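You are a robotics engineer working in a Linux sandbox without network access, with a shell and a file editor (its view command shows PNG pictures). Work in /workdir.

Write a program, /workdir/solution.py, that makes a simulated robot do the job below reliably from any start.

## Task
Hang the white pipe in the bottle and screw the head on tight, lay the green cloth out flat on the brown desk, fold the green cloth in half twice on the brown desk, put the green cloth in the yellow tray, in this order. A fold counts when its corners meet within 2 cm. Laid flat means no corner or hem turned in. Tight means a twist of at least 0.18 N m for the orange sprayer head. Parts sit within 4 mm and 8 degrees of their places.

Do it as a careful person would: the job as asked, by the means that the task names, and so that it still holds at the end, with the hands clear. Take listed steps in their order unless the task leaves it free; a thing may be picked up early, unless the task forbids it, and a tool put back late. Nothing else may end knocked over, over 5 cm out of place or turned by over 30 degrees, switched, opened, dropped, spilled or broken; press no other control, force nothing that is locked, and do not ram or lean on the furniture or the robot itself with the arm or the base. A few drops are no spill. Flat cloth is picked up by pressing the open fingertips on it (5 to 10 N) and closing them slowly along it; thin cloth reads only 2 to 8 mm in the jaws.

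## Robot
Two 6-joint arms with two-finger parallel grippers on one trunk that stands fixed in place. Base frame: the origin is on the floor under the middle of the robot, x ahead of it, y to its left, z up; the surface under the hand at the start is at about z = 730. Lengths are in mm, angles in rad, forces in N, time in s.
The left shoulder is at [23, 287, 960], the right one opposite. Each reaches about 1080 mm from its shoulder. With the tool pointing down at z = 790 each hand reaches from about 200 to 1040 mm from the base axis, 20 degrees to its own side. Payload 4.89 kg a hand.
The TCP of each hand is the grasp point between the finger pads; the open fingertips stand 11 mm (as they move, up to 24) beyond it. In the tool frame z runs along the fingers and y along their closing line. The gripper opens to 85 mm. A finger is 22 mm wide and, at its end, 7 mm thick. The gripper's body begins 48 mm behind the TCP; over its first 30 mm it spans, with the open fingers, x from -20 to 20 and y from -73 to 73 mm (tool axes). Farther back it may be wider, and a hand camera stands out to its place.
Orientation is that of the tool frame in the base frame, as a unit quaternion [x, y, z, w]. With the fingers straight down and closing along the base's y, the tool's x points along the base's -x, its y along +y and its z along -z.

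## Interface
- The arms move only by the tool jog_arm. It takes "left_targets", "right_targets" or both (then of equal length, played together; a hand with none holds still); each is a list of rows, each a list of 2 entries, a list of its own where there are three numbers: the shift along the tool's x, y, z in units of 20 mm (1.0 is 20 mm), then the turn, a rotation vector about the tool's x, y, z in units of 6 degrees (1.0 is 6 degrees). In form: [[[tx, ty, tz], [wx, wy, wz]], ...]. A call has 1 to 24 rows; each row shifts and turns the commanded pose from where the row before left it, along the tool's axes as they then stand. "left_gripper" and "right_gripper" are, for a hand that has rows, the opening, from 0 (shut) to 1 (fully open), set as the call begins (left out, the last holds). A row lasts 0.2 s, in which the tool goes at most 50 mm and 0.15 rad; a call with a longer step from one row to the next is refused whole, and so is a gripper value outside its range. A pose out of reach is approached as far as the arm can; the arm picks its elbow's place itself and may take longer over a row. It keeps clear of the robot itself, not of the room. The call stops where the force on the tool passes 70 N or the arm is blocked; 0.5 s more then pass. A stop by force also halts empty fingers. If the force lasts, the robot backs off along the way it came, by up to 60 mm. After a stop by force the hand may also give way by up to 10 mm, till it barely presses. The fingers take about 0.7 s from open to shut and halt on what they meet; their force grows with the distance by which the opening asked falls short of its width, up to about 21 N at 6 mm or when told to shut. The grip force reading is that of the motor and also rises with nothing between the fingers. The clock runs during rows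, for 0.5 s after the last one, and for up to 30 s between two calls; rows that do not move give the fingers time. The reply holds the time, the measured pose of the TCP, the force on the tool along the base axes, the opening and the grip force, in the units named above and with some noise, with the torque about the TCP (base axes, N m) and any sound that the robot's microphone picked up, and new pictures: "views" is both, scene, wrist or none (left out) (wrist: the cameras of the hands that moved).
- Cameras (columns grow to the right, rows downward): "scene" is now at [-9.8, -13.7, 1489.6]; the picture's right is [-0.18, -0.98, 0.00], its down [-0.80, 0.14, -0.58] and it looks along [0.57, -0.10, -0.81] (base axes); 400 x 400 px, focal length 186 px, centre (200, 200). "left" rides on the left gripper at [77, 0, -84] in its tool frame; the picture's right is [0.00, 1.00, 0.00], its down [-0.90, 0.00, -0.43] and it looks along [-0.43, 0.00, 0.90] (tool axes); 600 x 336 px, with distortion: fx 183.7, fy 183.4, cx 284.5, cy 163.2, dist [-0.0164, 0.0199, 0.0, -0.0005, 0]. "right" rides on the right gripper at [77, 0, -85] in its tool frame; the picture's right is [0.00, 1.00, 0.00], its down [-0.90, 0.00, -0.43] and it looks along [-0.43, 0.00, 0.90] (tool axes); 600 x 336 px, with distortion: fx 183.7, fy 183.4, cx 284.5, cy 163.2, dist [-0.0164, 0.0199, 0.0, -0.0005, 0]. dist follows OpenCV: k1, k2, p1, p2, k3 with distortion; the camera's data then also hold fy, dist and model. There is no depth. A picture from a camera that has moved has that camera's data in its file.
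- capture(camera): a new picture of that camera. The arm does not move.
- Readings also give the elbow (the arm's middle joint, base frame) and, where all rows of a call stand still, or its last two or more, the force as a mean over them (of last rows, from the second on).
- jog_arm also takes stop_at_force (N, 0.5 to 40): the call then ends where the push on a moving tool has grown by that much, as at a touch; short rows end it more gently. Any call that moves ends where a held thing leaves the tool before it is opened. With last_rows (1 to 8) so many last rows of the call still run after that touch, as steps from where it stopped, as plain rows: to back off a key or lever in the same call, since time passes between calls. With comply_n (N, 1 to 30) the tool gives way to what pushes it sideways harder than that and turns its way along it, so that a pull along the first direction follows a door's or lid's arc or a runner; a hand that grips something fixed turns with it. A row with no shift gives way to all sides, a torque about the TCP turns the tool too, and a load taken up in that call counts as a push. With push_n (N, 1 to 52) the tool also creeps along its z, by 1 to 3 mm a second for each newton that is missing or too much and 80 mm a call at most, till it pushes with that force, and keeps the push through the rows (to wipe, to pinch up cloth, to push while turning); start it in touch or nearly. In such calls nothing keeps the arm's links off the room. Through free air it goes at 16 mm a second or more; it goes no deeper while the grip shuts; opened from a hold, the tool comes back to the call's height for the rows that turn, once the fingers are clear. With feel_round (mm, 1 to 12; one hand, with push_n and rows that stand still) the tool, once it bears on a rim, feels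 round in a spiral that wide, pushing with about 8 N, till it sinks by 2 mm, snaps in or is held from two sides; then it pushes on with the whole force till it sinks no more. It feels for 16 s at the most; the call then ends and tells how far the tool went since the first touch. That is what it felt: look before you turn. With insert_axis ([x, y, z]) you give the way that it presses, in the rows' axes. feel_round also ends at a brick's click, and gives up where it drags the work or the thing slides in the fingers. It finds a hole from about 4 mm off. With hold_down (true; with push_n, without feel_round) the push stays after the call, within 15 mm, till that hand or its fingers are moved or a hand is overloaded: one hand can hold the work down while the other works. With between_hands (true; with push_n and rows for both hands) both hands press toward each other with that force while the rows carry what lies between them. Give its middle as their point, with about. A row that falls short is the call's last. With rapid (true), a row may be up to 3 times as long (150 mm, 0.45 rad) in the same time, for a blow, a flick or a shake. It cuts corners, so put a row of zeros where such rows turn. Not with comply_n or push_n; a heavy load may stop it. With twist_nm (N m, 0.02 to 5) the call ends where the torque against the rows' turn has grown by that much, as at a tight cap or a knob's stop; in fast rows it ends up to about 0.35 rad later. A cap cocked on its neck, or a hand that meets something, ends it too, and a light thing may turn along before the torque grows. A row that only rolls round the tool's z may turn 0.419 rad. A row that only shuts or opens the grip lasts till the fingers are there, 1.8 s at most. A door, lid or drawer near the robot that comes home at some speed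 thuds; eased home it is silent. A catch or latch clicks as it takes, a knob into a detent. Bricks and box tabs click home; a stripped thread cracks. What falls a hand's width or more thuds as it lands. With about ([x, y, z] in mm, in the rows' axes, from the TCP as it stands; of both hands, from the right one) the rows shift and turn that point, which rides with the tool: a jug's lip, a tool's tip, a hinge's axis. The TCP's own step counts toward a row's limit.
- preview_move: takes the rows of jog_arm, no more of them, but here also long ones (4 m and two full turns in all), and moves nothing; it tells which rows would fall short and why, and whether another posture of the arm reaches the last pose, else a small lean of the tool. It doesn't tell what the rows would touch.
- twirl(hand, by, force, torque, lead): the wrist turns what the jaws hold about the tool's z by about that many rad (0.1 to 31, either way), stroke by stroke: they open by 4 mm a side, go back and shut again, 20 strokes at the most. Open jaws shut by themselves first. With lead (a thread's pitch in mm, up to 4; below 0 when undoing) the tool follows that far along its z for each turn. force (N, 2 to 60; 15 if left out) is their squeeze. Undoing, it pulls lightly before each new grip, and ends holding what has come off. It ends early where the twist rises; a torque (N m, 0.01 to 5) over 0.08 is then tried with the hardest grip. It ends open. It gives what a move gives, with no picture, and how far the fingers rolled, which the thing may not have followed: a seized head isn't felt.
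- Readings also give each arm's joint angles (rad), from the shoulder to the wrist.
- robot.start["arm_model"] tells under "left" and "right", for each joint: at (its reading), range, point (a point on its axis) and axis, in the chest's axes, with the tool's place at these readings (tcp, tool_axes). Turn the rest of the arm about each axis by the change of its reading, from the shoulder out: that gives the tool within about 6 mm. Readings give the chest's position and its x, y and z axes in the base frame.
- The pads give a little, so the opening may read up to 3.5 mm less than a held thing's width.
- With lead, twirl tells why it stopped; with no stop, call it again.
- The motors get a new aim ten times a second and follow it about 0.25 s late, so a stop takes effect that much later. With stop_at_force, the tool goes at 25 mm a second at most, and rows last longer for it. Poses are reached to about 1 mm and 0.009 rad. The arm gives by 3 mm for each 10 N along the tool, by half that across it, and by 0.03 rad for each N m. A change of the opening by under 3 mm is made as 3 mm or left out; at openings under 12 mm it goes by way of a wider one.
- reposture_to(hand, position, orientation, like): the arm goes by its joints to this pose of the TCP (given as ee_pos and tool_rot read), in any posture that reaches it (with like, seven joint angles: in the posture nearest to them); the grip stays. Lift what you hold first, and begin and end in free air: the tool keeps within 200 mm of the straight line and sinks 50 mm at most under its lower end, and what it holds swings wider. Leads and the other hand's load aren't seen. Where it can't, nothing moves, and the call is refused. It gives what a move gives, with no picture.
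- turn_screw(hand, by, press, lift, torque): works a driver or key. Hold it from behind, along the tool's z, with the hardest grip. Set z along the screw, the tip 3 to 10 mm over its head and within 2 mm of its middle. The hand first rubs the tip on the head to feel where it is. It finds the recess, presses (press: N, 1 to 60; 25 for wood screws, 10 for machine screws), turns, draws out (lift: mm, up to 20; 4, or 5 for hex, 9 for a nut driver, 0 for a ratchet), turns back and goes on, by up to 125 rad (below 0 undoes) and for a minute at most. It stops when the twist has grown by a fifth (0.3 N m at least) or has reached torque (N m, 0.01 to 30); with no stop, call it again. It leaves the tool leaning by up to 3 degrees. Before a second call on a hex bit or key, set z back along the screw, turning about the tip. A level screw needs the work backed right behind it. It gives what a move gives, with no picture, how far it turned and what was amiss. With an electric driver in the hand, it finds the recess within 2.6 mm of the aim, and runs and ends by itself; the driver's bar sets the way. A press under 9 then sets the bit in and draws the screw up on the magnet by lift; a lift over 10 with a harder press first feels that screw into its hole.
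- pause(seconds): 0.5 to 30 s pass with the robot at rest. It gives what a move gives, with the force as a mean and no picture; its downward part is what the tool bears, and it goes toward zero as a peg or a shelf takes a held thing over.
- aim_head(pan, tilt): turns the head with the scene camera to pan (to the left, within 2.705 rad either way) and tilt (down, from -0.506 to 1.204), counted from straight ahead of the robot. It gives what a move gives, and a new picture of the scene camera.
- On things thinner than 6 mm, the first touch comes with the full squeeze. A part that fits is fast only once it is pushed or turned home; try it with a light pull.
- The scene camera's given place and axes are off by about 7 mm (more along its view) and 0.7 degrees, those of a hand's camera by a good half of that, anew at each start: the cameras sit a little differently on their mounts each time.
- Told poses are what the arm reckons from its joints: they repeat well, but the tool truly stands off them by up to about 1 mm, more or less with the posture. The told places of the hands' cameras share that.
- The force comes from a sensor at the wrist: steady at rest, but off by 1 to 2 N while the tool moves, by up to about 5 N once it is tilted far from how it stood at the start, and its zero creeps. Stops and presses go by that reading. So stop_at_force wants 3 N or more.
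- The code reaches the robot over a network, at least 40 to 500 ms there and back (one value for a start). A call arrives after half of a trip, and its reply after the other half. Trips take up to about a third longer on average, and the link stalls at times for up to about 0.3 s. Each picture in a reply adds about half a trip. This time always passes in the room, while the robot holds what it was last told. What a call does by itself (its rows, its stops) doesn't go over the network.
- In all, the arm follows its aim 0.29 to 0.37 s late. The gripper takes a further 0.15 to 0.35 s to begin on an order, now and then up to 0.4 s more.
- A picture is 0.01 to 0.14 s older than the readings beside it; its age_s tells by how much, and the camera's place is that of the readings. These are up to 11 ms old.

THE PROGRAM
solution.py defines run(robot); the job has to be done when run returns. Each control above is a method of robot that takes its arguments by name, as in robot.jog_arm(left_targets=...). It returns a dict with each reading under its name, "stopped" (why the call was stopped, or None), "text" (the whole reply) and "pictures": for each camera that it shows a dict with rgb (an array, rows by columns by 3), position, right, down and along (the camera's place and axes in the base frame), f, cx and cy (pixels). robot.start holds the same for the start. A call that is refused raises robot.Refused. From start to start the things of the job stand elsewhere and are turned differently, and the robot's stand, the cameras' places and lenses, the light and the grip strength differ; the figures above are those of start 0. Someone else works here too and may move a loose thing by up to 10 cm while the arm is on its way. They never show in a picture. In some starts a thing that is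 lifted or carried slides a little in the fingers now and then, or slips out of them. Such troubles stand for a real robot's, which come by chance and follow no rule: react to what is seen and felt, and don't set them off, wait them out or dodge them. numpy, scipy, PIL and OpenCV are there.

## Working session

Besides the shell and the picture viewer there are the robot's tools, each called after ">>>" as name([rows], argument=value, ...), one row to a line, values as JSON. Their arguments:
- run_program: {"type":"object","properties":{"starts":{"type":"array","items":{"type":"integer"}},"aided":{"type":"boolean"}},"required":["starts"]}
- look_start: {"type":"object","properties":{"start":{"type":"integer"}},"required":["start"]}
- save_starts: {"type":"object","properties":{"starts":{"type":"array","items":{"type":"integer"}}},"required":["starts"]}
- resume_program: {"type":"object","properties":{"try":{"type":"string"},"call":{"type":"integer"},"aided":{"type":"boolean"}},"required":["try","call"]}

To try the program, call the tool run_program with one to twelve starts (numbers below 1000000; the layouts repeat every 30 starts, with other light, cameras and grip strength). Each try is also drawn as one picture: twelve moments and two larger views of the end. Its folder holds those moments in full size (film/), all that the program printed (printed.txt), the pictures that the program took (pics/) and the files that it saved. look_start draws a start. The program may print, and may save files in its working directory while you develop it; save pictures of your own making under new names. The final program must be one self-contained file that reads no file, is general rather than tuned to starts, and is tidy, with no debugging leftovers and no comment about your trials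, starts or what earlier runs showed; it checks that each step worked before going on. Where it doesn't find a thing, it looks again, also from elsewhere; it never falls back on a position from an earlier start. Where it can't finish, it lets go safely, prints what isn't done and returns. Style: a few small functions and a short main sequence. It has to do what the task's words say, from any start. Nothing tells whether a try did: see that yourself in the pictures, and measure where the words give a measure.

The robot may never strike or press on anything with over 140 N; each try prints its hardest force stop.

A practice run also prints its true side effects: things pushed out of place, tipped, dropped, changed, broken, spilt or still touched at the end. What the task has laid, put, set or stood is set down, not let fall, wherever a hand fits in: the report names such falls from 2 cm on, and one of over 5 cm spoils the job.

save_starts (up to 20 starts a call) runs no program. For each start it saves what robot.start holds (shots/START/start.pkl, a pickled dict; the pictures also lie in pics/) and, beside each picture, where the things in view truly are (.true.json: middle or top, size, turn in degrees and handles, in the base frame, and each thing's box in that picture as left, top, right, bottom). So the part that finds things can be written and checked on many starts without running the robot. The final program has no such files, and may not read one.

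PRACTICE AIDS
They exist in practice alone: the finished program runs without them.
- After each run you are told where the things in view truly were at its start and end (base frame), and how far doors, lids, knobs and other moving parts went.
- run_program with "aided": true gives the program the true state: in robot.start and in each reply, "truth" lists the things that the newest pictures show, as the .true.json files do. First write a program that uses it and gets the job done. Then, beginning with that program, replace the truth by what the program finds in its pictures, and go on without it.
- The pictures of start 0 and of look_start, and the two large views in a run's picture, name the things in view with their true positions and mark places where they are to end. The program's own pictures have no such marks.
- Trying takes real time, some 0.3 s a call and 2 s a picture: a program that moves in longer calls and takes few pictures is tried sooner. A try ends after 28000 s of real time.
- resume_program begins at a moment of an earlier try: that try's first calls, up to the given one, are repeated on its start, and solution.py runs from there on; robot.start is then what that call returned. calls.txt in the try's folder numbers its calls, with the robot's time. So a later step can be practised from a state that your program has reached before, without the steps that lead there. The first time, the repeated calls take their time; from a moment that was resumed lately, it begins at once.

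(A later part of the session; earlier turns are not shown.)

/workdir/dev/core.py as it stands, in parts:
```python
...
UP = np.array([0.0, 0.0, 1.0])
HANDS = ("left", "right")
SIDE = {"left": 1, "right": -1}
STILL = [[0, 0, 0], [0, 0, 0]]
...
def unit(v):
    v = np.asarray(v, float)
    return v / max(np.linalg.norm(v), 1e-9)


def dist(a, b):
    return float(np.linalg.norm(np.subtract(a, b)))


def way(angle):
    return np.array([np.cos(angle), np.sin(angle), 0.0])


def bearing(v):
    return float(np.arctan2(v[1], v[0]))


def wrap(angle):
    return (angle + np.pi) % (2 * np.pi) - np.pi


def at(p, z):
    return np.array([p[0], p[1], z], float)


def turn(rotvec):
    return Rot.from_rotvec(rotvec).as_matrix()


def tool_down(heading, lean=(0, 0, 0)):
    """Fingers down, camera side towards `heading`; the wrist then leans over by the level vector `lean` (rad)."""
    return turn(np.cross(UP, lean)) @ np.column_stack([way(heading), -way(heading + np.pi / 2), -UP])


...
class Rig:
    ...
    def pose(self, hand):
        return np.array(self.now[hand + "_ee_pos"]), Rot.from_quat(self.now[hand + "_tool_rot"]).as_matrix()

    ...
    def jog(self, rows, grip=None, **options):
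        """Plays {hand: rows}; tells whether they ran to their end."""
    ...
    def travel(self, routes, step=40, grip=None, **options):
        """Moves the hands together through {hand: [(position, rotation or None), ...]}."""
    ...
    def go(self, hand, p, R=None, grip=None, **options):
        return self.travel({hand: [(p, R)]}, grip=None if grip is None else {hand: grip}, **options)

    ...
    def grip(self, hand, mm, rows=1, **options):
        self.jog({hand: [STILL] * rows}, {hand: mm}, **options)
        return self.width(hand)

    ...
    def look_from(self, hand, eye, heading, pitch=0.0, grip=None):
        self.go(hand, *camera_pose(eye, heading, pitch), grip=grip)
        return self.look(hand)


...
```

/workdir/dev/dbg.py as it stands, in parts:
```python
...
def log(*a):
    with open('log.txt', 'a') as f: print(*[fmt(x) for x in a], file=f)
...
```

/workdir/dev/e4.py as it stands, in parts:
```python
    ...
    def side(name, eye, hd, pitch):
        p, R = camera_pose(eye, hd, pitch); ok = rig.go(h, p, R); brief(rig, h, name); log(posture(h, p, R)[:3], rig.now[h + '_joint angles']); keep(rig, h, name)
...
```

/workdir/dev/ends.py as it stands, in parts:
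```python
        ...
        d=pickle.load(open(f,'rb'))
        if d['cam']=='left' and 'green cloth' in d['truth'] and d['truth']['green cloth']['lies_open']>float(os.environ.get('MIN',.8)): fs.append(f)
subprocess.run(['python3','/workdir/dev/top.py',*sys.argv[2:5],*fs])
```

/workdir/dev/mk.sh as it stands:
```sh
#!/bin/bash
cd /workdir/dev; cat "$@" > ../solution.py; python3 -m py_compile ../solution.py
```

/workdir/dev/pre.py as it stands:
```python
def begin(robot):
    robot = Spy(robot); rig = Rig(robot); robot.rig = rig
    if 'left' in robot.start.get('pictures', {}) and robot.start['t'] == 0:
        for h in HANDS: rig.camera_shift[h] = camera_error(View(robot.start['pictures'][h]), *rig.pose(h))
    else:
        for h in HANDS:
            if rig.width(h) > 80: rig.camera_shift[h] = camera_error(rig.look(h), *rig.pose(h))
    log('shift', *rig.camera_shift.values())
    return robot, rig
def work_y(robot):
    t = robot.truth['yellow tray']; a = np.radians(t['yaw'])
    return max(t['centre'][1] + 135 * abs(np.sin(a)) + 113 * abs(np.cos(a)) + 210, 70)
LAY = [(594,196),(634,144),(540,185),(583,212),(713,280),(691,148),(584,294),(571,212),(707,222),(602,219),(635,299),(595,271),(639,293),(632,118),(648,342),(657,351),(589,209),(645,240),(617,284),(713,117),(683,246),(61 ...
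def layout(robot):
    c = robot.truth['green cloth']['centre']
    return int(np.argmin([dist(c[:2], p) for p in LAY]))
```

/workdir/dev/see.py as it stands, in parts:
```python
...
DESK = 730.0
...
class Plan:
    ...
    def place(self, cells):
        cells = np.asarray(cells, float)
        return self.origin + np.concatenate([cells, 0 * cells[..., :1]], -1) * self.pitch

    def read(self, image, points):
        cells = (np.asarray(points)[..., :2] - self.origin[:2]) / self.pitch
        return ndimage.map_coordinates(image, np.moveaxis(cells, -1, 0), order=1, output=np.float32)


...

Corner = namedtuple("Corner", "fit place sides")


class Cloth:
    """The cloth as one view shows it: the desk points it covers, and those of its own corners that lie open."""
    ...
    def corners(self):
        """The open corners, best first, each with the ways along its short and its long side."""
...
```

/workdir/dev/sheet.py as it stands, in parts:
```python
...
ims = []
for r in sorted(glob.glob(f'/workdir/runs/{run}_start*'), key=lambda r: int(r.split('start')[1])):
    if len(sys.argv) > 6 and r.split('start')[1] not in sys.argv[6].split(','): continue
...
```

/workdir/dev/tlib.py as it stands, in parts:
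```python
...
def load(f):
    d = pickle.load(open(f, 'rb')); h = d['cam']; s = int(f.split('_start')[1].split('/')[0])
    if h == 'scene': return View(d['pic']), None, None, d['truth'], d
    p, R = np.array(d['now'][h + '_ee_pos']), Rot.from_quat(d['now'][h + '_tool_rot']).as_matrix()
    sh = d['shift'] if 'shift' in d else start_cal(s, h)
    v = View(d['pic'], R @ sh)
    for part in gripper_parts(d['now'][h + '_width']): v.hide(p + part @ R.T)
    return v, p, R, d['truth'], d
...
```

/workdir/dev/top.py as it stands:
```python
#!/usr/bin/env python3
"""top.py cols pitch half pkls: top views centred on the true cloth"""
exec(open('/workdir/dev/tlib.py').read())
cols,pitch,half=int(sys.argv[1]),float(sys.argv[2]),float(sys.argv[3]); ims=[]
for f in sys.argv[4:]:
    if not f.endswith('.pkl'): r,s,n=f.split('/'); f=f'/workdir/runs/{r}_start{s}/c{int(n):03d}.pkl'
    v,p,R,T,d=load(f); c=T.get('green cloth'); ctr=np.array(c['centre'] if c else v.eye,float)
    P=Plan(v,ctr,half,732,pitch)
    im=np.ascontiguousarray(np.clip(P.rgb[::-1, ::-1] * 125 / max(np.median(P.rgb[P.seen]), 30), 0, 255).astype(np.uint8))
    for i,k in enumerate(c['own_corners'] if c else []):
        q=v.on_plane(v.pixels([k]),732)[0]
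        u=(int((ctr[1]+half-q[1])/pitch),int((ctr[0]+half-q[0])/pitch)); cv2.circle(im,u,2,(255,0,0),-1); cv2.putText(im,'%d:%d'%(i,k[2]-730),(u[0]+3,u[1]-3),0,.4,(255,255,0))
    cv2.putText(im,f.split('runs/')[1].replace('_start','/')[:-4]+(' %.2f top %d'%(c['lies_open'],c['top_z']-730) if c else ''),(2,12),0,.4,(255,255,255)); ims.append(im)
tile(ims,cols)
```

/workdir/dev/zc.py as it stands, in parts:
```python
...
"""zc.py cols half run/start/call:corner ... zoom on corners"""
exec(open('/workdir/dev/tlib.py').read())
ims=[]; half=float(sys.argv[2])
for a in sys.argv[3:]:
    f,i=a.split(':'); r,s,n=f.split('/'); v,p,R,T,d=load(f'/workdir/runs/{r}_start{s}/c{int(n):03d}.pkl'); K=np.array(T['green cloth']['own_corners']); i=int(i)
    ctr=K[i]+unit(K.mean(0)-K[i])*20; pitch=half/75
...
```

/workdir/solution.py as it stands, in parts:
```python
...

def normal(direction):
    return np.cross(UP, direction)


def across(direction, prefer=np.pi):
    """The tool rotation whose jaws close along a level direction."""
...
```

View /workdir/tmp/m.png

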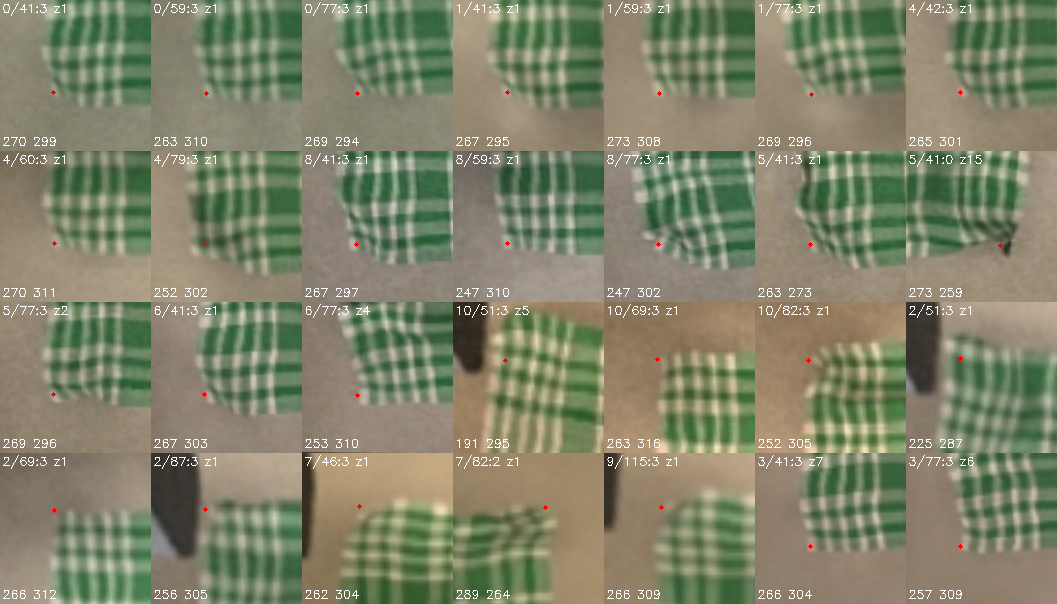

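```bash
cd /workdir/dev && python3 top.py 5 1.9 225 030/9/16 030/9/21 030/9/32 030/9/51 030/9/62 030/11/16 030/11/21 030/11/32 030/11/51 030/11/62 030/2/16 030/2/21 030/2/26 030/2/37 030/7/16 030/10/16 030/10/21 030/10/26 030/10/37 030/3/27; for s in 9 11; do grep -e '^corners' -e '^!' /workdir/runs/030_start$s/log.txt | cut -c1-200; done
```

```text
! V1
corners [62, 611, 329, -1] [46, 539, 144, 1] [35, 682, 256, -1] [32, 531, 321, 1] [31, 654, 139, -1]
corners [87, 634, 391, -1] [50, 558, 372, 1] [36, 522, 182, -1]
! clean0.87
! off7
corners [41, 492, 9, -1]
! off7
corners [76, 421, 108, 1] [67, 529, -1, 1] [37, 596, 17, -1]
! hem0/0
corners [80, 520, -92, 1] [48, 723, -90, -1] [45, 729, 160, 1] [31, 549, 218, -1]
! noB
corners [78, 517, -92, 1] [45, 723, -94, -1] [33, 739, 203, 1]
corners [73, 607, 272, -1] [63, 615, -27, 1] [49, 786, 250, 1]
! off41
corners [79, 470, 68, 1] [51, 607, 94, -1] [51, 572, 57, -1]
! hem1/0
corners [81, 551, 255, 1] [66, 628, -38, -1] [31, 400, -74, 1]
! B1/1
corners [74, 603, -7, 1] [34, 708, 246, -1] [34, 710, -117, -1]
corners [86, 597, 35, 1] [66, 705, 328, -1] [45, 747, 305, 1] [41, 791, -63, -1] [31, 784, 248, 1]
! clean0.66
! off7
corners [73, 597, 56, 1] [68, 531, -38, -1]
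! hem1/0
corners [73, 628, 110, 1] [65, 372, -58, 1] [64, 472, -134, -1] [41, 441, 255, -1] [30, 366, 149, -1]
! B2/0
! V1
corners [64, 606, 380, -1] [40, 515, 364, -1] [34, 668, 188, -1] [31, 519, 258, -1]
corners [81, 645, 437, -1] [60, 543, 218, 1] [54, 560, 420, 1]
! clean0.81
! off7
corners [52, 512, 27, -1] [46, 566, 50, -1]
! off6
corners [61, 607, 90, -1] [59, 511, 28, 1]
! hem1/0
corners [36, 748, -39, -1] [34, 649, -102, -1]
! noB
corners [44, 540, 59, 1] [38, 684, 260, -1] [36, 628, -94, 1] [33, 740, -37, -1] [30, 726, 235, 1]
corners [80, 619, -54, 1] [65, 715, 317, -1] [60, 759, 299, 1]
! clean0.65
! off12
corners [62, 493, 70, 1] [50, 552, 98, -1]
! hem1/1
corners [44, 653, 355, 1] [43, 403, 217, -1] [43, 718, 260, -1] [33, 502, 133, 1]
! noB
corners [73, 746, 218, -1] [53, 648, 352, 1] [51, 390, 231, -1] [33, 496, 133, 1]
```

View /workdir/tmp/m.png

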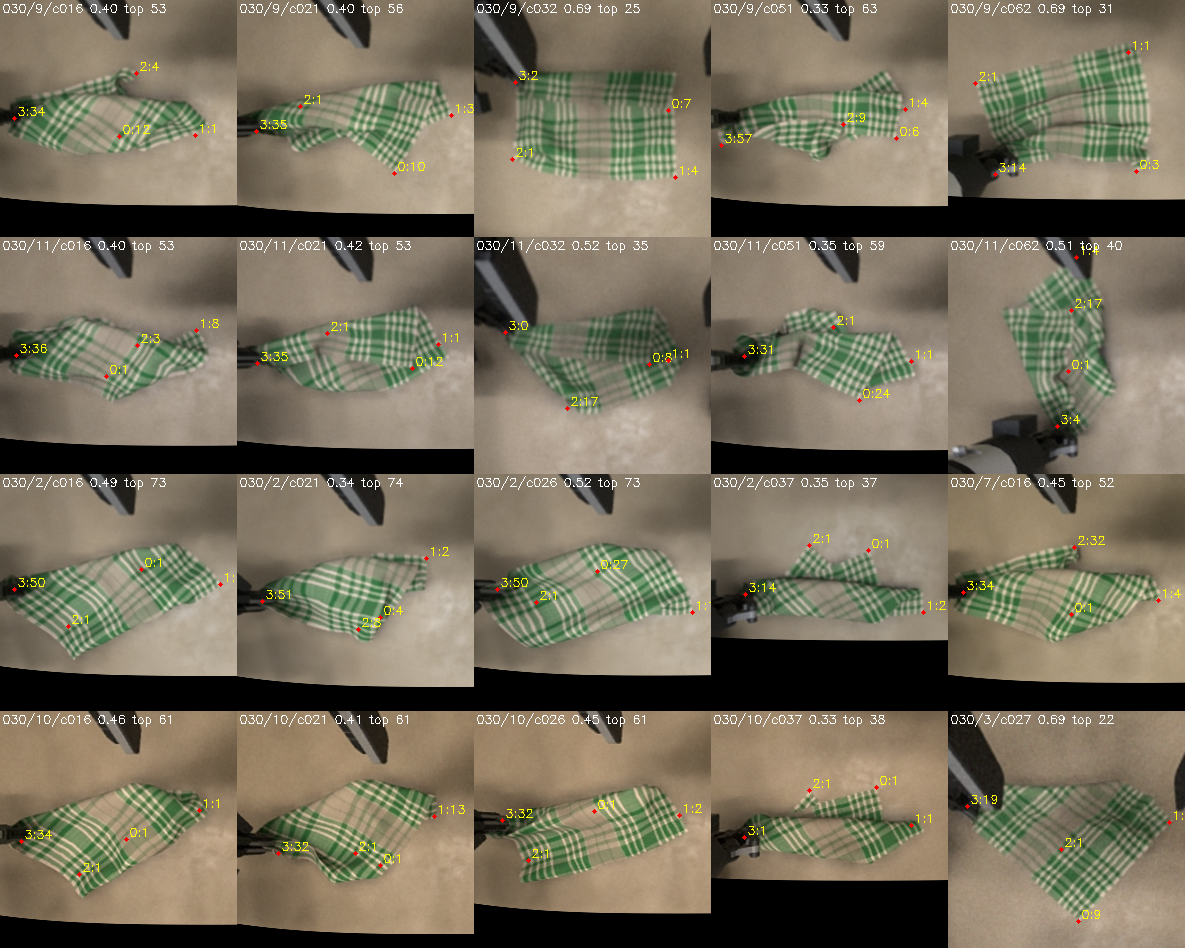

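```bash
cd /workdir/dev && cat > t_flat.py <<'EOF'
exec(open('/workdir/dev/tlib.py').read())
for run in sys.argv[1:]:
  for r in sorted(glob.glob(f'/workdir/runs/{run}_start*'), key=lambda r: int(r.split('start')[1])):
    for f in sorted(glob.glob(r+'/c*.pkl')):
        d=pickle.load(open(f,'rb')); t=d['truth'].get('green cloth')
        if d['cam']!='left' or not t or t['lies_open']<.85: continue
        v,p,R,T,d=load(f); c=Cloth(v,t['centre']); K=np.array(t['own_corners'])
        rect=cv2.minAreaRect(c.hull); box=cv2.boxPoints(rect); box=box[[np.argmin(np.linalg.norm(box-k[:2],axis=1)) for k in K]]
        gap=[np.linalg.norm(c.points[:,:2]-b,axis=1).min() for b in box]
        cs=c.corners(); fit=[max([k.fit for k in cs if dist(k.place[:2],b)<25]+[0]) for b in box]
        print(f.split('runs/')[1].replace('_start','/')[:-4].ljust(12),t['lies_open'],'box',sorted(int(x) for x in rect[1]),'area %.2f'%(len(c.points)*4/278/315),'gap',[int(g) for g in gap],'true',[int(dist(b,k[:2])) for b,k in zip(box,K)],'fit',[int(x*100) for x in fit],'sides',[int(dist(K[i],K[i-3])) for i in range(4)])
EOF
python3 t_flat.py 030 029
```

```text
030/0/c041   0.97 box [273, 312] area 0.91 gap [15, 12, 9, 15] true [11, 1, 2, 10] fit [58, 75, 82, 69] sides [261, 313, 270, 299]
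030/0/c059   0.98 box [271, 310] area 0.91 gap [11, 15, 5, 13] true [9, 10, 2, 6] fit [77, 41, 44, 66] sides [267, 303, 263, 310]
030/0/c077   0.95 box [268, 310] area 0.90 gap [4, 10, 8, 22] true [5, 2, 2, 19] fit [60, 80, 78, 62] sides [274, 313, 269, 294]
030/1/c041   0.97 box [274, 305] area 0.90 gap [14, 11, 9, 18] true [15, 2, 3, 14] fit [59, 78, 80, 65] sides [259, 311, 267, 295]
030/1/c059   0.98 box [273, 310] area 0.91 gap [9, 16, 6, 15] true [8, 8, 4, 9] fit [75, 61, 65, 64] sides [258, 313, 273, 308]
030/1/c077   0.98 box [269, 310] area 0.91 gap [4, 10, 7, 24] true [7, 1, 3, 21] fit [64, 75, 80, 47] sides [268, 315, 269, 296]
030/2/c051   0.88 box [259, 311] area 0.83 gap [3, 10, 18, 22] true [5, 3, 17, 30] fit [43, 82, 78, 45] sides [250, 313, 225, 287]
030/2/c069   0.97 box [272, 312] area 0.91 gap [8, 12, 8, 10] true [4, 11, 8, 2] fit [76, 64, 63, 75] sides [271, 300, 266, 312]
030/2/c087   0.96 box [266, 310] area 0.89 gap [12, 12, 8, 14] true [22, 7, 4, 7] fit [35, 76, 74, 53] sides [237, 314, 256, 305]
030/3/c041   0.92 box [269, 303] area 0.86 gap [4, 53, 11, 9] true [4, 72, 6, 4] fit [61, 0, 82, 73] sides [250, 244, 266, 304]
030/3/c059   0.94 box [270, 310] area 0.87 gap [9, 59, 5, 10] true [3, 74, 2, 2] fit [78, 0, 71, 80] sides [237, 250, 270, 312]
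030/3/c077   0.96 box [264, 312] area 0.90 gap [1, 12, 9, 12] true [1, 11, 6, 4] fit [53, 71, 83, 80] sides [262, 307, 257, 309]
030/4/c042   0.98 box [272, 312] area 0.91 gap [11, 14, 8, 18] true [4, 5, 2, 11] fit [70, 68, 77, 61] sides [267, 313, 265, 301]
030/4/c060   1.0 box [272, 312] area 0.91 gap [9, 25, 15, 14] true [4, 17, 4, 7] fit [81, 52, 65, 67] sides [252, 310, 270, 311]
030/4/c079   0.99 box [271, 313] area 0.91 gap [7, 14, 9, 21] true [4, 4, 2, 25] fit [70, 69, 76, 51] sides [264, 316, 252, 302]
030/5/c041   0.94 box [276, 310] area 0.89 gap [26, 14, 10, 25] true [28, 5, 3, 19] fit [0, 79, 80, 0] sides [259, 314, 263, 273]
030/5/c059   0.93 box [266, 311] area 0.87 gap [10, 27, 25, 16] true [8, 15, 8, 12] fit [80, 58, 0, 63] sides [243, 310, 247, 307]
030/5/c077   0.96 box [270, 310] area 0.92 gap [12, 14, 9, 10] true [10, 2, 6, 8] fit [55, 77, 79, 63] sides [262, 315, 269, 296]
030/6/c041   0.99 box [273, 312] area 0.92 gap [8, 8, 12, 15] true [5, 1, 3, 10] fit [71, 81, 80, 68] sides [269, 313, 267, 303]
030/6/c059   0.94 box [265, 313] area 0.90 gap [7, 14, 7, 15] true [1, 8, 10, 11] fit [83, 50, 48, 53] sides [255, 312, 243, 312]
030/6/c077   0.96 box [271, 314] area 0.91 gap [5, 9, 6, 23] true [3, 0, 5, 21] fit [72, 80, 82, 69] sides [268, 318, 253, 310]
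030/7/c046   1.0 box [274, 308] area 0.91 gap [6, 8, 7, 21] true [5, 5, 4, 15] fit [83, 81, 62, 62] sides [274, 310, 262, 304]
030/7/c064   0.94 box [273, 305] area 0.88 gap [8, 18, 9, 16] true [2, 19, 4, 4] fit [51, 55, 76, 65] sides [255, 308, 273, 300]
030/7/c082   0.92 box [274, 299] area 0.88 gap [8, 16, 10, 3] true [1, 11, 7, 3] fit [80, 82, 0, 64] sides [274, 289, 264, 297]
030/8/c041   0.97 box [278, 307] area 0.91 gap [16, 10, 10, 21] true [20, 1, 4, 18] fit [71, 79, 81, 0] sides [260, 313, 267, 297]
030/8/c059   0.93 box [260, 315] area 0.88 gap [7, 9, 4, 18] true [7, 5, 6, 12] fit [80, 49, 50, 66] sides [258, 309, 247, 310]
030/8/c077   0.96 box [266, 314] area 0.90 gap [7, 10, 8, 29] true [8, 4, 2, 27] fit [68, 78, 80, 0] sides [263, 315, 247, 302]
030/9/c115   0.97 box [270, 312] area 0.91 gap [8, 18, 8, 16] true [5, 24, 8, 7] fit [81, 42, 50, 57] sides [251, 293, 266, 309]
030/10/c051  0.87 box [268, 311] area 0.82 gap [7, 9, 23, 30] true [8, 3, 17, 64] fit [70, 79, 79, 0] sides [271, 314, 191, 295]
030/10/c069  0.95 box [263, 311] area 0.89 gap [8, 13, 2, 12] true [3, 6, 4, 5] fit [78, 50, 51, 74] sides [256, 309, 263, 316]
030/10/c082  0.97 box [270, 310] area 0.91 gap [10, 12, 9, 20] true [6, 3, 4, 17] fit [74, 71, 76, 59] sides [268, 314, 252, 305]
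029/0/c033   0.96 box [276, 305] area 0.90 gap [11, 10, 9, 27] true [6, 5, 2, 16] fit [78, 82, 71, 49] sides [269, 301, 267, 294]
029/1/c064   0.93 box [274, 302] area 0.87 gap [11, 14, 28, 18] true [4, 8, 31, 11] fit [73, 75, 0, 53] sides [268, 268, 251, 303]
029/1/c081   0.86 box [267, 291] area 0.81 gap [5, 15, 6, 34] true [8, 11, 7, 40] fit [77, 78, 59, 0] sides [272, 283, 222, 293]
029/1/c090   0.87 box [268, 290] area 0.80 gap [8, 11, 11, 49] true [8, 6, 24, 65] fit [78, 78, 51, 0] sides [272, 304, 188, 300]
029/3/c033   0.87 box [253, 310] area 0.81 gap [2, 9, 17, 36] true [4, 3, 16, 31] fit [42, 82, 79, 0] sides [253, 312, 206, 312]
029/3/c042   0.91 box [269, 308] area 0.84 gap [5, 8, 16, 42] true [4, 2, 15, 35] fit [72, 82, 79, 0] sides [275, 309, 218, 305]
029/3/c051   0.93 box [271, 309] area 0.86 gap [6, 9, 14, 52] true [2, 2, 14, 55] fit [71, 82, 79, 0] sides [275, 309, 256, 252]
029/3/c060   0.94 box [275, 309] area 0.86 gap [9, 8, 12, 56] true [3, 0, 10, 54] fit [71, 82, 79, 0] sides [274, 311, 254, 255]
029/3/c069   0.88 box [274, 308] area 0.78 gap [13, 7, 13, 75] true [12, 2, 11, 101] fit [72, 80, 80, 0] sides [276, 313, 256, 201]
029/5/c033   0.96 box [274, 310] area 0.91 gap [3, 10, 8, 25] true [4, 2, 3, 25] fit [75, 78, 79, 46] sides [272, 307, 253, 306]
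029/5/c041   0.97 box [274, 308] area 0.92 gap [7, 7, 7, 11] true [3, 4, 4, 11] fit [77, 80, 79, 68] sides [275, 312, 266, 311]
029/6/c038   0.89 box [260, 312] area 0.84 gap [1, 10, 17, 40] true [4, 4, 15, 50] fit [48, 79, 79, 0] sides [252, 300, 236, 276]
029/7/c033   0.97 box [274, 310] area 0.91 gap [11, 10, 12, 23] true [9, 2, 7, 19] fit [66, 80, 81, 34] sides [264, 309, 264, 297]
029/8/c033   0.92 box [273, 303] area 0.86 gap [8, 8, 8, 57] true [3, 6, 1, 102] fit [82, 78, 68, 0] sides [273, 296, 192, 266]
029/8/c073   0.88 box [269, 309] area 0.82 gap [7, 15, 7, 72] true [9, 27, 3, 106] fit [69, 68, 78, 0] sides [257, 290, 170, 287]
029/9/c033   0.99 box [272, 308] area 0.90 gap [5, 11, 12, 18] true [2, 4, 2, 5] fit [65, 75, 79, 64] sides [266, 308, 267, 306]
029/10/c033  0.85 box [261, 312] area 0.81 gap [2, 10, 10, 49] true [3, 5, 4, 69] fit [43, 80, 74, 0] sides [265, 311, 205, 283]
029/10/c083  0.9 box [270, 306] area 0.84 gap [7, 18, 4, 50] true [2, 19, 3, 64] fit [72, 61, 69, 0] sides [253, 303, 215, 287]
029/10/c101  0.87 box [270, 306] area 0.80 gap [8, 10, 7, 91] true [3, 3, 4, 121] fit [71, 73, 74, 0] sides [269, 309, 215, 228]
029/11/c033  0.98 box [272, 310] area 0.90 gap [17, 9, 11, 23] true [16, 4, 6, 12] fit [75, 80, 54, 56] sides [268, 310, 265, 291]
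```

```bash
cd /workdir/dev && python3 - <<'EOF'
s=open('see.py').read()
s=s.replace('''Corner = namedtuple("Corner", "fit place sides")
''','''Corner = namedtuple("Corner", "fit place sides")
Box = namedtuple("Box", "middle ahead left depth width")
''')
s+='''
    def box(self):
        """The smallest rectangle round the cloth."""
        centre, (depth, width), degrees = cv2.minAreaRect(self.hull)
        ahead = way(np.radians(degrees))
        if abs(ahead[0]) < abs(ahead[1]):
            ahead, depth, width = normal(ahead), width, depth
        ahead = ahead * np.sign(ahead[0])
        return Box(at(centre, DESK), ahead, normal(ahead), depth, width)

    def gaps(self):
        """How far the cloth stays from each corner of its box."""
        return [np.linalg.norm(self.points[:, :2] - p, axis=1).min() for p in cv2.boxPoints(cv2.minAreaRect(self.hull))]

    def area(self):
        return len(self.points) * self.plan.pitch ** 2
'''
open('see.py','w').write(s)
s=open('core.py').read()
s=s.replace('''def wrap(angle):''','''def normal(direction):
    return np.cross(UP, direction)


def wrap(angle):''')
open('core.py','w').write(s)
EOF
cp cloth.py cloth_old.py
cat > cloth.py <<'EOF'


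# ---- The cloth

SIDES = (276.0, 314.0)
TOUCH = DESK + 25
X, Y = way(0), way(np.pi / 2)
PARK = {"left": ([430, 480, 1100], tool_down(np.pi)), "right": ([430, -300, 1100], tool_down(np.pi))}


def across(direction, prefer=np.pi):
    """The tool rotation whose jaws close along a level direction."""
    heading = bearing(direction) + np.pi / 2
    return tool_down(min((heading, heading + np.pi), key=lambda h: abs(wrap(h - prefer))))


def turned(R, was, becomes):
    return turn(UP * wrap(bearing(becomes) - bearing(was))) @ R


def survey(rig, around, height=420, hand="left"):
    return Cloth(rig.look_from(hand, at(around, DESK + height), np.pi, 0.25, grip=85), around)


def touch_down(rig, spots, opening):
    """Sets the fingertips on the cloth at {hand: (point, rotation)}."""
    rig.travel({h: [(at(rig.pose(h)[0], max(rig.pose(h)[0][2], 860)), None), (at(p, 860), R), (at(p, TOUCH + 22), R)]
                for h, (p, R) in spots.items()}, grip={h: opening for h in spots})
    for hand, (p, R) in spots.items():
        rig.go(hand, at(p, TOUCH - 12), R, step=4, stop_at_force=4)


def lift(rig, hands, height=90):
    rig.travel({h: [(rig.pose(h)[0] + height * UP, None)] for h in hands})


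def drag(rig, spots, by):
    """Slides the cloth along the desk under the shut fingers."""
    touch_down(rig, spots, 0)
    rig.travel({h: [(rig.pose(h)[0] + by, None)] for h in spots}, step=12, push_n=4)
    lift(rig, spots)


def pinch(rig, hand, p, R, opening=42):
    """Pinches up the cloth; tells whether the hand holds it."""
    touch_down(rig, {hand: (p, R)}, opening)
    rig.grip(hand, 0, 5, push_n=7)
    rig.go(hand, rig.pose(hand)[0] + 8 * UP, grip=0, step=4)
    return rig.width(hand) > 0.5


def let_go(rig, hands, opening=50):
    rig.jog({h: [STILL] * 2 for h in hands}, {h: opening for h in hands})
    lift(rig, hands)


def trail(rig, y, R):
    """Lets the cloth hang from the left hand and draws it out along the desk."""
    path = [(-150, 430), (-130, 380), (30, 275), (160, 140), (235, 40)]
    rig.travel({"left": [(at(rig.pose("left")[0], 900), None)] + [([510, y + s, TOUCH + z], R) for s, z in path]}, step=28)


def fling(rig, y, turns, length, ahead, end=None):
    """Lifts the cloth with both hands, pulls it taut, and swings it down so that it lands stretched out behind them."""
    steps = np.array([(-145, 0), (140, -50), (105, -105), (80, -110), (40, -30)]) * [min(1, length / 220 + 0.1), (length - 5) / 295]
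    end = end or (740 if ahead > 0 else 380)
    start, top = end - ahead * (steps[:, 0].sum() + 30), TOUCH + length + 30
    places = {h: rig.pose(h)[0] for h in HANDS}
    middle, span = (places["left"] + places["right"]) / 2, dist(*places.values())
    rig.travel({h: [(at(middle + (p - middle) * 0.95, TOUCH + length / 2), None),
                    ([start, y + SIDE[h] * span * 0.46, top], turns[h])] for h, p in places.items()}, step=25)
    rig.travel({h: [([start, y + SIDE[h] * 215, top], None)] for h in HANDS}, step=3, stop_at_force=3)
    half = dist(rig.pose("left")[0], rig.pose("right")[0]) / 2 - 3
    rig.travel({h: [([start, y + SIDE[h] * half, top], None)] for h in HANDS})
    rig.jog({h: [[(rig.pose(h)[1].T @ [ahead * dx, 0, dz] / 20).tolist(), [0, 0, 0]] for dx, dz in steps] for h in HANDS},
            rapid=True)
    rig.travel({h: [([end - ahead * 8, y + SIDE[h] * half, TOUCH + 8], None), ([end, y + SIDE[h] * half, TOUCH + 3], None)]
                for h in HANDS}, step=15)
    log('span', 2 * half)


def hem_spot(cloth, corner, k, gap):
    """The place to pinch a corner's side k, `gap` from the corner, and how far the hem strays from that side."""
    along, inward = corner.sides[k], corner.sides[1 - k]
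    offsets = cloth.points - corner.place
    stray = []
    for s in (gap - 18, gap, gap + 18):
        depth = offsets[abs(offsets @ along - s) < 4] @ inward
        stray.append(depth.min() if len(depth) else 99)
    return corner.place + gap * along + (np.clip(stray[1], -15, 15) + 15) * inward, np.abs(stray).max()


def open_edges(corners):
    """The pairs of corners that share a side, best first: (corner for the left hand, for the right, side)."""
    pairs = []
    for pair in combinations([c for c in corners if c.fit > 0.5], 2):
        a, b = sorted(pair, key=lambda c: -c.place[1])
        chord = b.place - a.place
        for k in (0, 1):
            straight = min(a.sides[k] @ unit(chord), -b.sides[k] @ unit(chord))
            if straight > 0.8 and -60 < np.linalg.norm(chord) - SIDES[k] < 20 and a.sides[1 - k] @ b.sides[1 - k] > 0:
                pairs.append((a.fit + b.fit + straight + 0.3 * abs(unit(chord)[1]), (a, b, k)))
    return [pair for _, pair in sorted(pairs, key=lambda pair: -pair[0])]
EOF
cat > e24.py <<'EOF'
def show(cs): log('corners', *[np.r_[c.fit * 100, c.place[:2], np.cross(*c.sides)[2]].round().astype(int) for c in cs])
def TK(robot): return np.array(robot.truth['green cloth']['own_corners'])
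def which(robot, p): return int(np.argmin(np.linalg.norm(TK(robot)[:, :2] - p[:2], axis=1)))
def handed(c): return np.cross(*c.sides)[2] > 0
V = {}

def pinch_corner(rig, hand, c, k, prefer=np.pi):
    j = 1 - k if V['hold'] == 0 else k
    return pinch(rig, hand, c.place + 18 * (c.sides[0] + c.sides[1]), across(c.sides[j], prefer))

def take_tip(rig, cloth):
    tip, inward = cloth.tip(unit([.4, 1, 0]))
    drag(rig, {'left': (tip + 4 * inward, across(inward))}, -75 * inward)
    cloth = survey(rig, tip - 35 * inward, 260); cs = cloth.corners(); show(cs)
    tip, inward = cloth.tip(-inward)
    for c in cs:
        if c.fit > 0.5 and dist(c.place, tip) < 30:
            log('! clean'); return pinch_corner(rig, 'left', c, 1), unit(sum(c.sides)), handed(c)
    return pinch(rig, 'left', tip + 16 * inward, across(inward)), inward, None

def unfurl(rig, y, cloth):
    held, inward, face = take_tip(rig, cloth)
    R0 = rig.pose('left')[1]; trailed = False; ways = [-Y, -Y + 2 * X, -Y - 2 * X]
    for step in range(7):
        if rig.width('left') < .4: return
        if not trailed:
            rig.go('right', *PARK['right'])
            trail(rig, y + 30, turned(R0, inward, ways[step // 2 % 3]))
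        trailed = not trailed
        cloth = survey(rig, [510, y - 40, 0], 330 if trailed else 400, 'right')
        A = at(rig.pose('left')[0], DESK); cs = [c for c in cloth.corners() if c.fit > .5 and dist(c.place, A) > 190]; show(cs)
        near = [(c, k) for c in cs if c.fit > 0.55 for k in (0, 1) if dist(A, c.place) < SIDES[k] + 5 and c.sides[k] @ unit(A - c.place) > (0.7 if handed(c) == (not face) and face is not None else 0.9)]
        if near:
            c, k = near[0]; log('! B%d/%d' % (which(rig.robot, c.place), k))
            if pinch_corner(rig, 'right', c, k):
                ahead = np.sign(np.cross(c.sides[k], c.sides[1 - k])[2])
                fling(rig, y, {'left': turned(R0, inward, -Y - ahead * X), 'right': turned(rig.pose('right')[1], c.sides[k], Y)}, SIDES[1 - k] - 15, ahead)
                return ahead
            let_go(rig, ['right'])
        elif trailed:
            hems = sorted([(*hem_spot(cloth, c, k, 70), c, k) for c in cs if dist(c.place, A) > 280 for k in (0, 1)], key=lambda o: o[1])
            if hems and hems[0][1] < 14:
                p, _, c, k = hems[0]; e, n = c.sides[k], c.sides[1 - k]; log('! hem%d/%d' % (which(rig.robot, c.place), k))
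                ahead = -np.sign(np.cross(e, n)[2]) * -1; n = n + 0.5 * e
            else:
                tip, n = cloth.tip(-Y); e = normal(n); p = tip + 45 * n; ahead = 1; log('! tip')
            if pinch(rig, 'right', p, across(e)):
                fling(rig, y, {'left': turned(R0, inward, -Y), 'right': turned(rig.pose('right')[1], n, Y)}, 245, ahead, 550 + 140 * ahead)
            let_go(rig, ['right'])

def spread(rig, y, a, b, k):
    if all(pinch_corner(rig, h, c, k, np.pi - SIDE[h] * .5) for h, c in zip(HANDS, (a, b))):
        ahead = np.sign(np.cross(b.sides[k], b.sides[1 - k])[2])
        fling(rig, y, {h: turned(rig.pose(h)[1], c.sides[k], -SIDE[h] * Y) for h, c in zip(HANDS, (a, b))}, SIDES[1 - k] - 15, ahead)
        return ahead

def report(cloth):
    b = cloth.box(); log('! [%dx%d g%d a%d]' % (b.depth, b.width, max(cloth.gaps()), cloth.area() / SIDES[0] / SIDES[1] * 100))

def lies_flat(cloth, slack=0):
    b = cloth.box()
    return min(b.depth, b.width) > 267 - slack and max(b.depth, b.width) > 305 - slack and max(cloth.gaps()) < 17 + slack and cloth.area() > 0.89 * SIDES[0] * SIDES[1] - 300 * slack

def lay_flat(rig, y, cloth):
    for n in range(4):
        cs = cloth.corners(); show(cs); edges = open_edges(cs)
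        ahead = spread(rig, y, *edges[0]) if edges and cloth.area() > 30000 else unfurl(rig, y, cloth)
        let_go(rig, HANDS); rig.go('right', *PARK['right'])
        cloth = survey(rig, [530, y, 0], 440); report(cloth)
        if ahead and lies_flat(cloth, 22):
            b = cloth.box()
            drag(rig, {h: (b.middle - ahead * (b.depth / 2 - 20) * b.ahead + SIDE[h] * (b.width / 2 - 22) * b.left, tool_down(np.pi)) for h in HANDS}, -ahead * 50 * b.ahead)
            rig.go('right', *PARK['right'])
            cloth = survey(rig, b.middle - ahead * 50 * b.ahead - 30 * X, 440); report(cloth)
        if lies_flat(cloth, n): return cloth, ahead

def pairs(robot):
    K = TK(robot); return [int(dist(K[i], K[j])) for i, j in combinations(range(4), 2)]

def fold_once(rig, y, cloth, ahead):
    b = cloth.box()
    for h in HANDS:
        if not pinch(rig, h, b.middle + SIDE[h] * (b.width / 2 - 14) * b.left, across(b.ahead, SIDE[h] * np.pi / 2)): log('! empty')
    fling(rig, y, {h: turned(rig.pose(h)[1], b.ahead, X) for h in HANDS}, b.depth / 2 - 15, ahead, 540 + 70 * ahead)
    let_go(rig, HANDS, 35); rig.go('right', *PARK['right'])
    cloth = survey(rig, [520, y, 0], 330); report(cloth); log('! F1', sorted(pairs(rig.robot))[:2])
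    return cloth

def lay_down(rig, hand, end, direction, drop, z=TOUCH + 5):
    path = [(0, 1.15), (0.2, 0.95), (0.43, 0.64), (0.66, 0.28), (0.82, 0.08), (1, 0)]
    rig.travel({hand: [(at(rig.pose(hand)[0], z + drop), None)] + [(at(end - direction * (1 - s) * (drop + 60), z + h * drop), None) for s, h in path]}, step=20)

def fold_twice(rig, cloth):
    b = cloth.box()
    pinch(rig, 'left', b.middle, across(b.left), 60)
    lay_down(rig, 'left', b.middle + 70 * b.left, b.left, b.width / 2 - 15)
    let_go(rig, ['left'], 35)
    cloth = survey(rig, b.middle, 300); report(cloth); log('! F2', pairs(rig.robot))
    return cloth

def transfer(rig, cloth):
    b = cloth.box(); T = V['T']
    if T == 0:
        pinch(rig, 'left', b.middle, across(b.left), 75)
        rig.travel({'left': [(at(b.middle, 950), None), (at(b.middle + 80 * X, 950), None), (at(b.middle + 80 * X, TOUCH + 12), None)]}, step=20)
        rig.grip('left', 80, 3); lift(rig, ['left'])
    else:
        pinch(rig, 'left', b.middle + (b.width / 2 - [0, 22, 34][T]) * b.left, across(b.left), [0, 50, 72][T])
        lay_down(rig, 'left', b.middle + 80 * X + 60 * b.left, b.left, b.width - 20)
        let_go(rig, ['left'], 50)
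    cloth = survey(rig, b.middle + 60 * X, 300); report(cloth); log('! T', pairs(rig.robot))

def run(robot):
    robot, rig = begin(robot); y = work_y(robot); V.update(hold=layout(robot) % 2, T=layout(robot) // 2 % 3); log('!', V)
    done = lay_flat(rig, y, survey(rig, np.array(robot.truth['green cloth']['centre']), 280))
    if done:
        cloth = fold_once(rig, y, done[0], done[1] or 1)
        cloth = fold_twice(rig, cloth)
        transfer(rig, cloth)
EOF
python3 - <<'EOF'
import numpy as np
X,Y=np.eye(3)[:2]
# check signs: old: spin maps e->Y; ahead=-sign(n_x)
e,n=Y,X; print('final old',-1,'new',np.sign(np.cross(e,n)[2]))
# diagonal: old: spin maps n->Y; ahead=sign(e_x)
e,n=X,Y; print('diag old',1,'new',-np.sign(np.cross(e,n)[2])*-1)
EOF
./mk.sh core.py see.py cloth.py dbg.py pre.py e24.py
```

```text
final old -1 new -1.0
diag old 1 new 1.0
```

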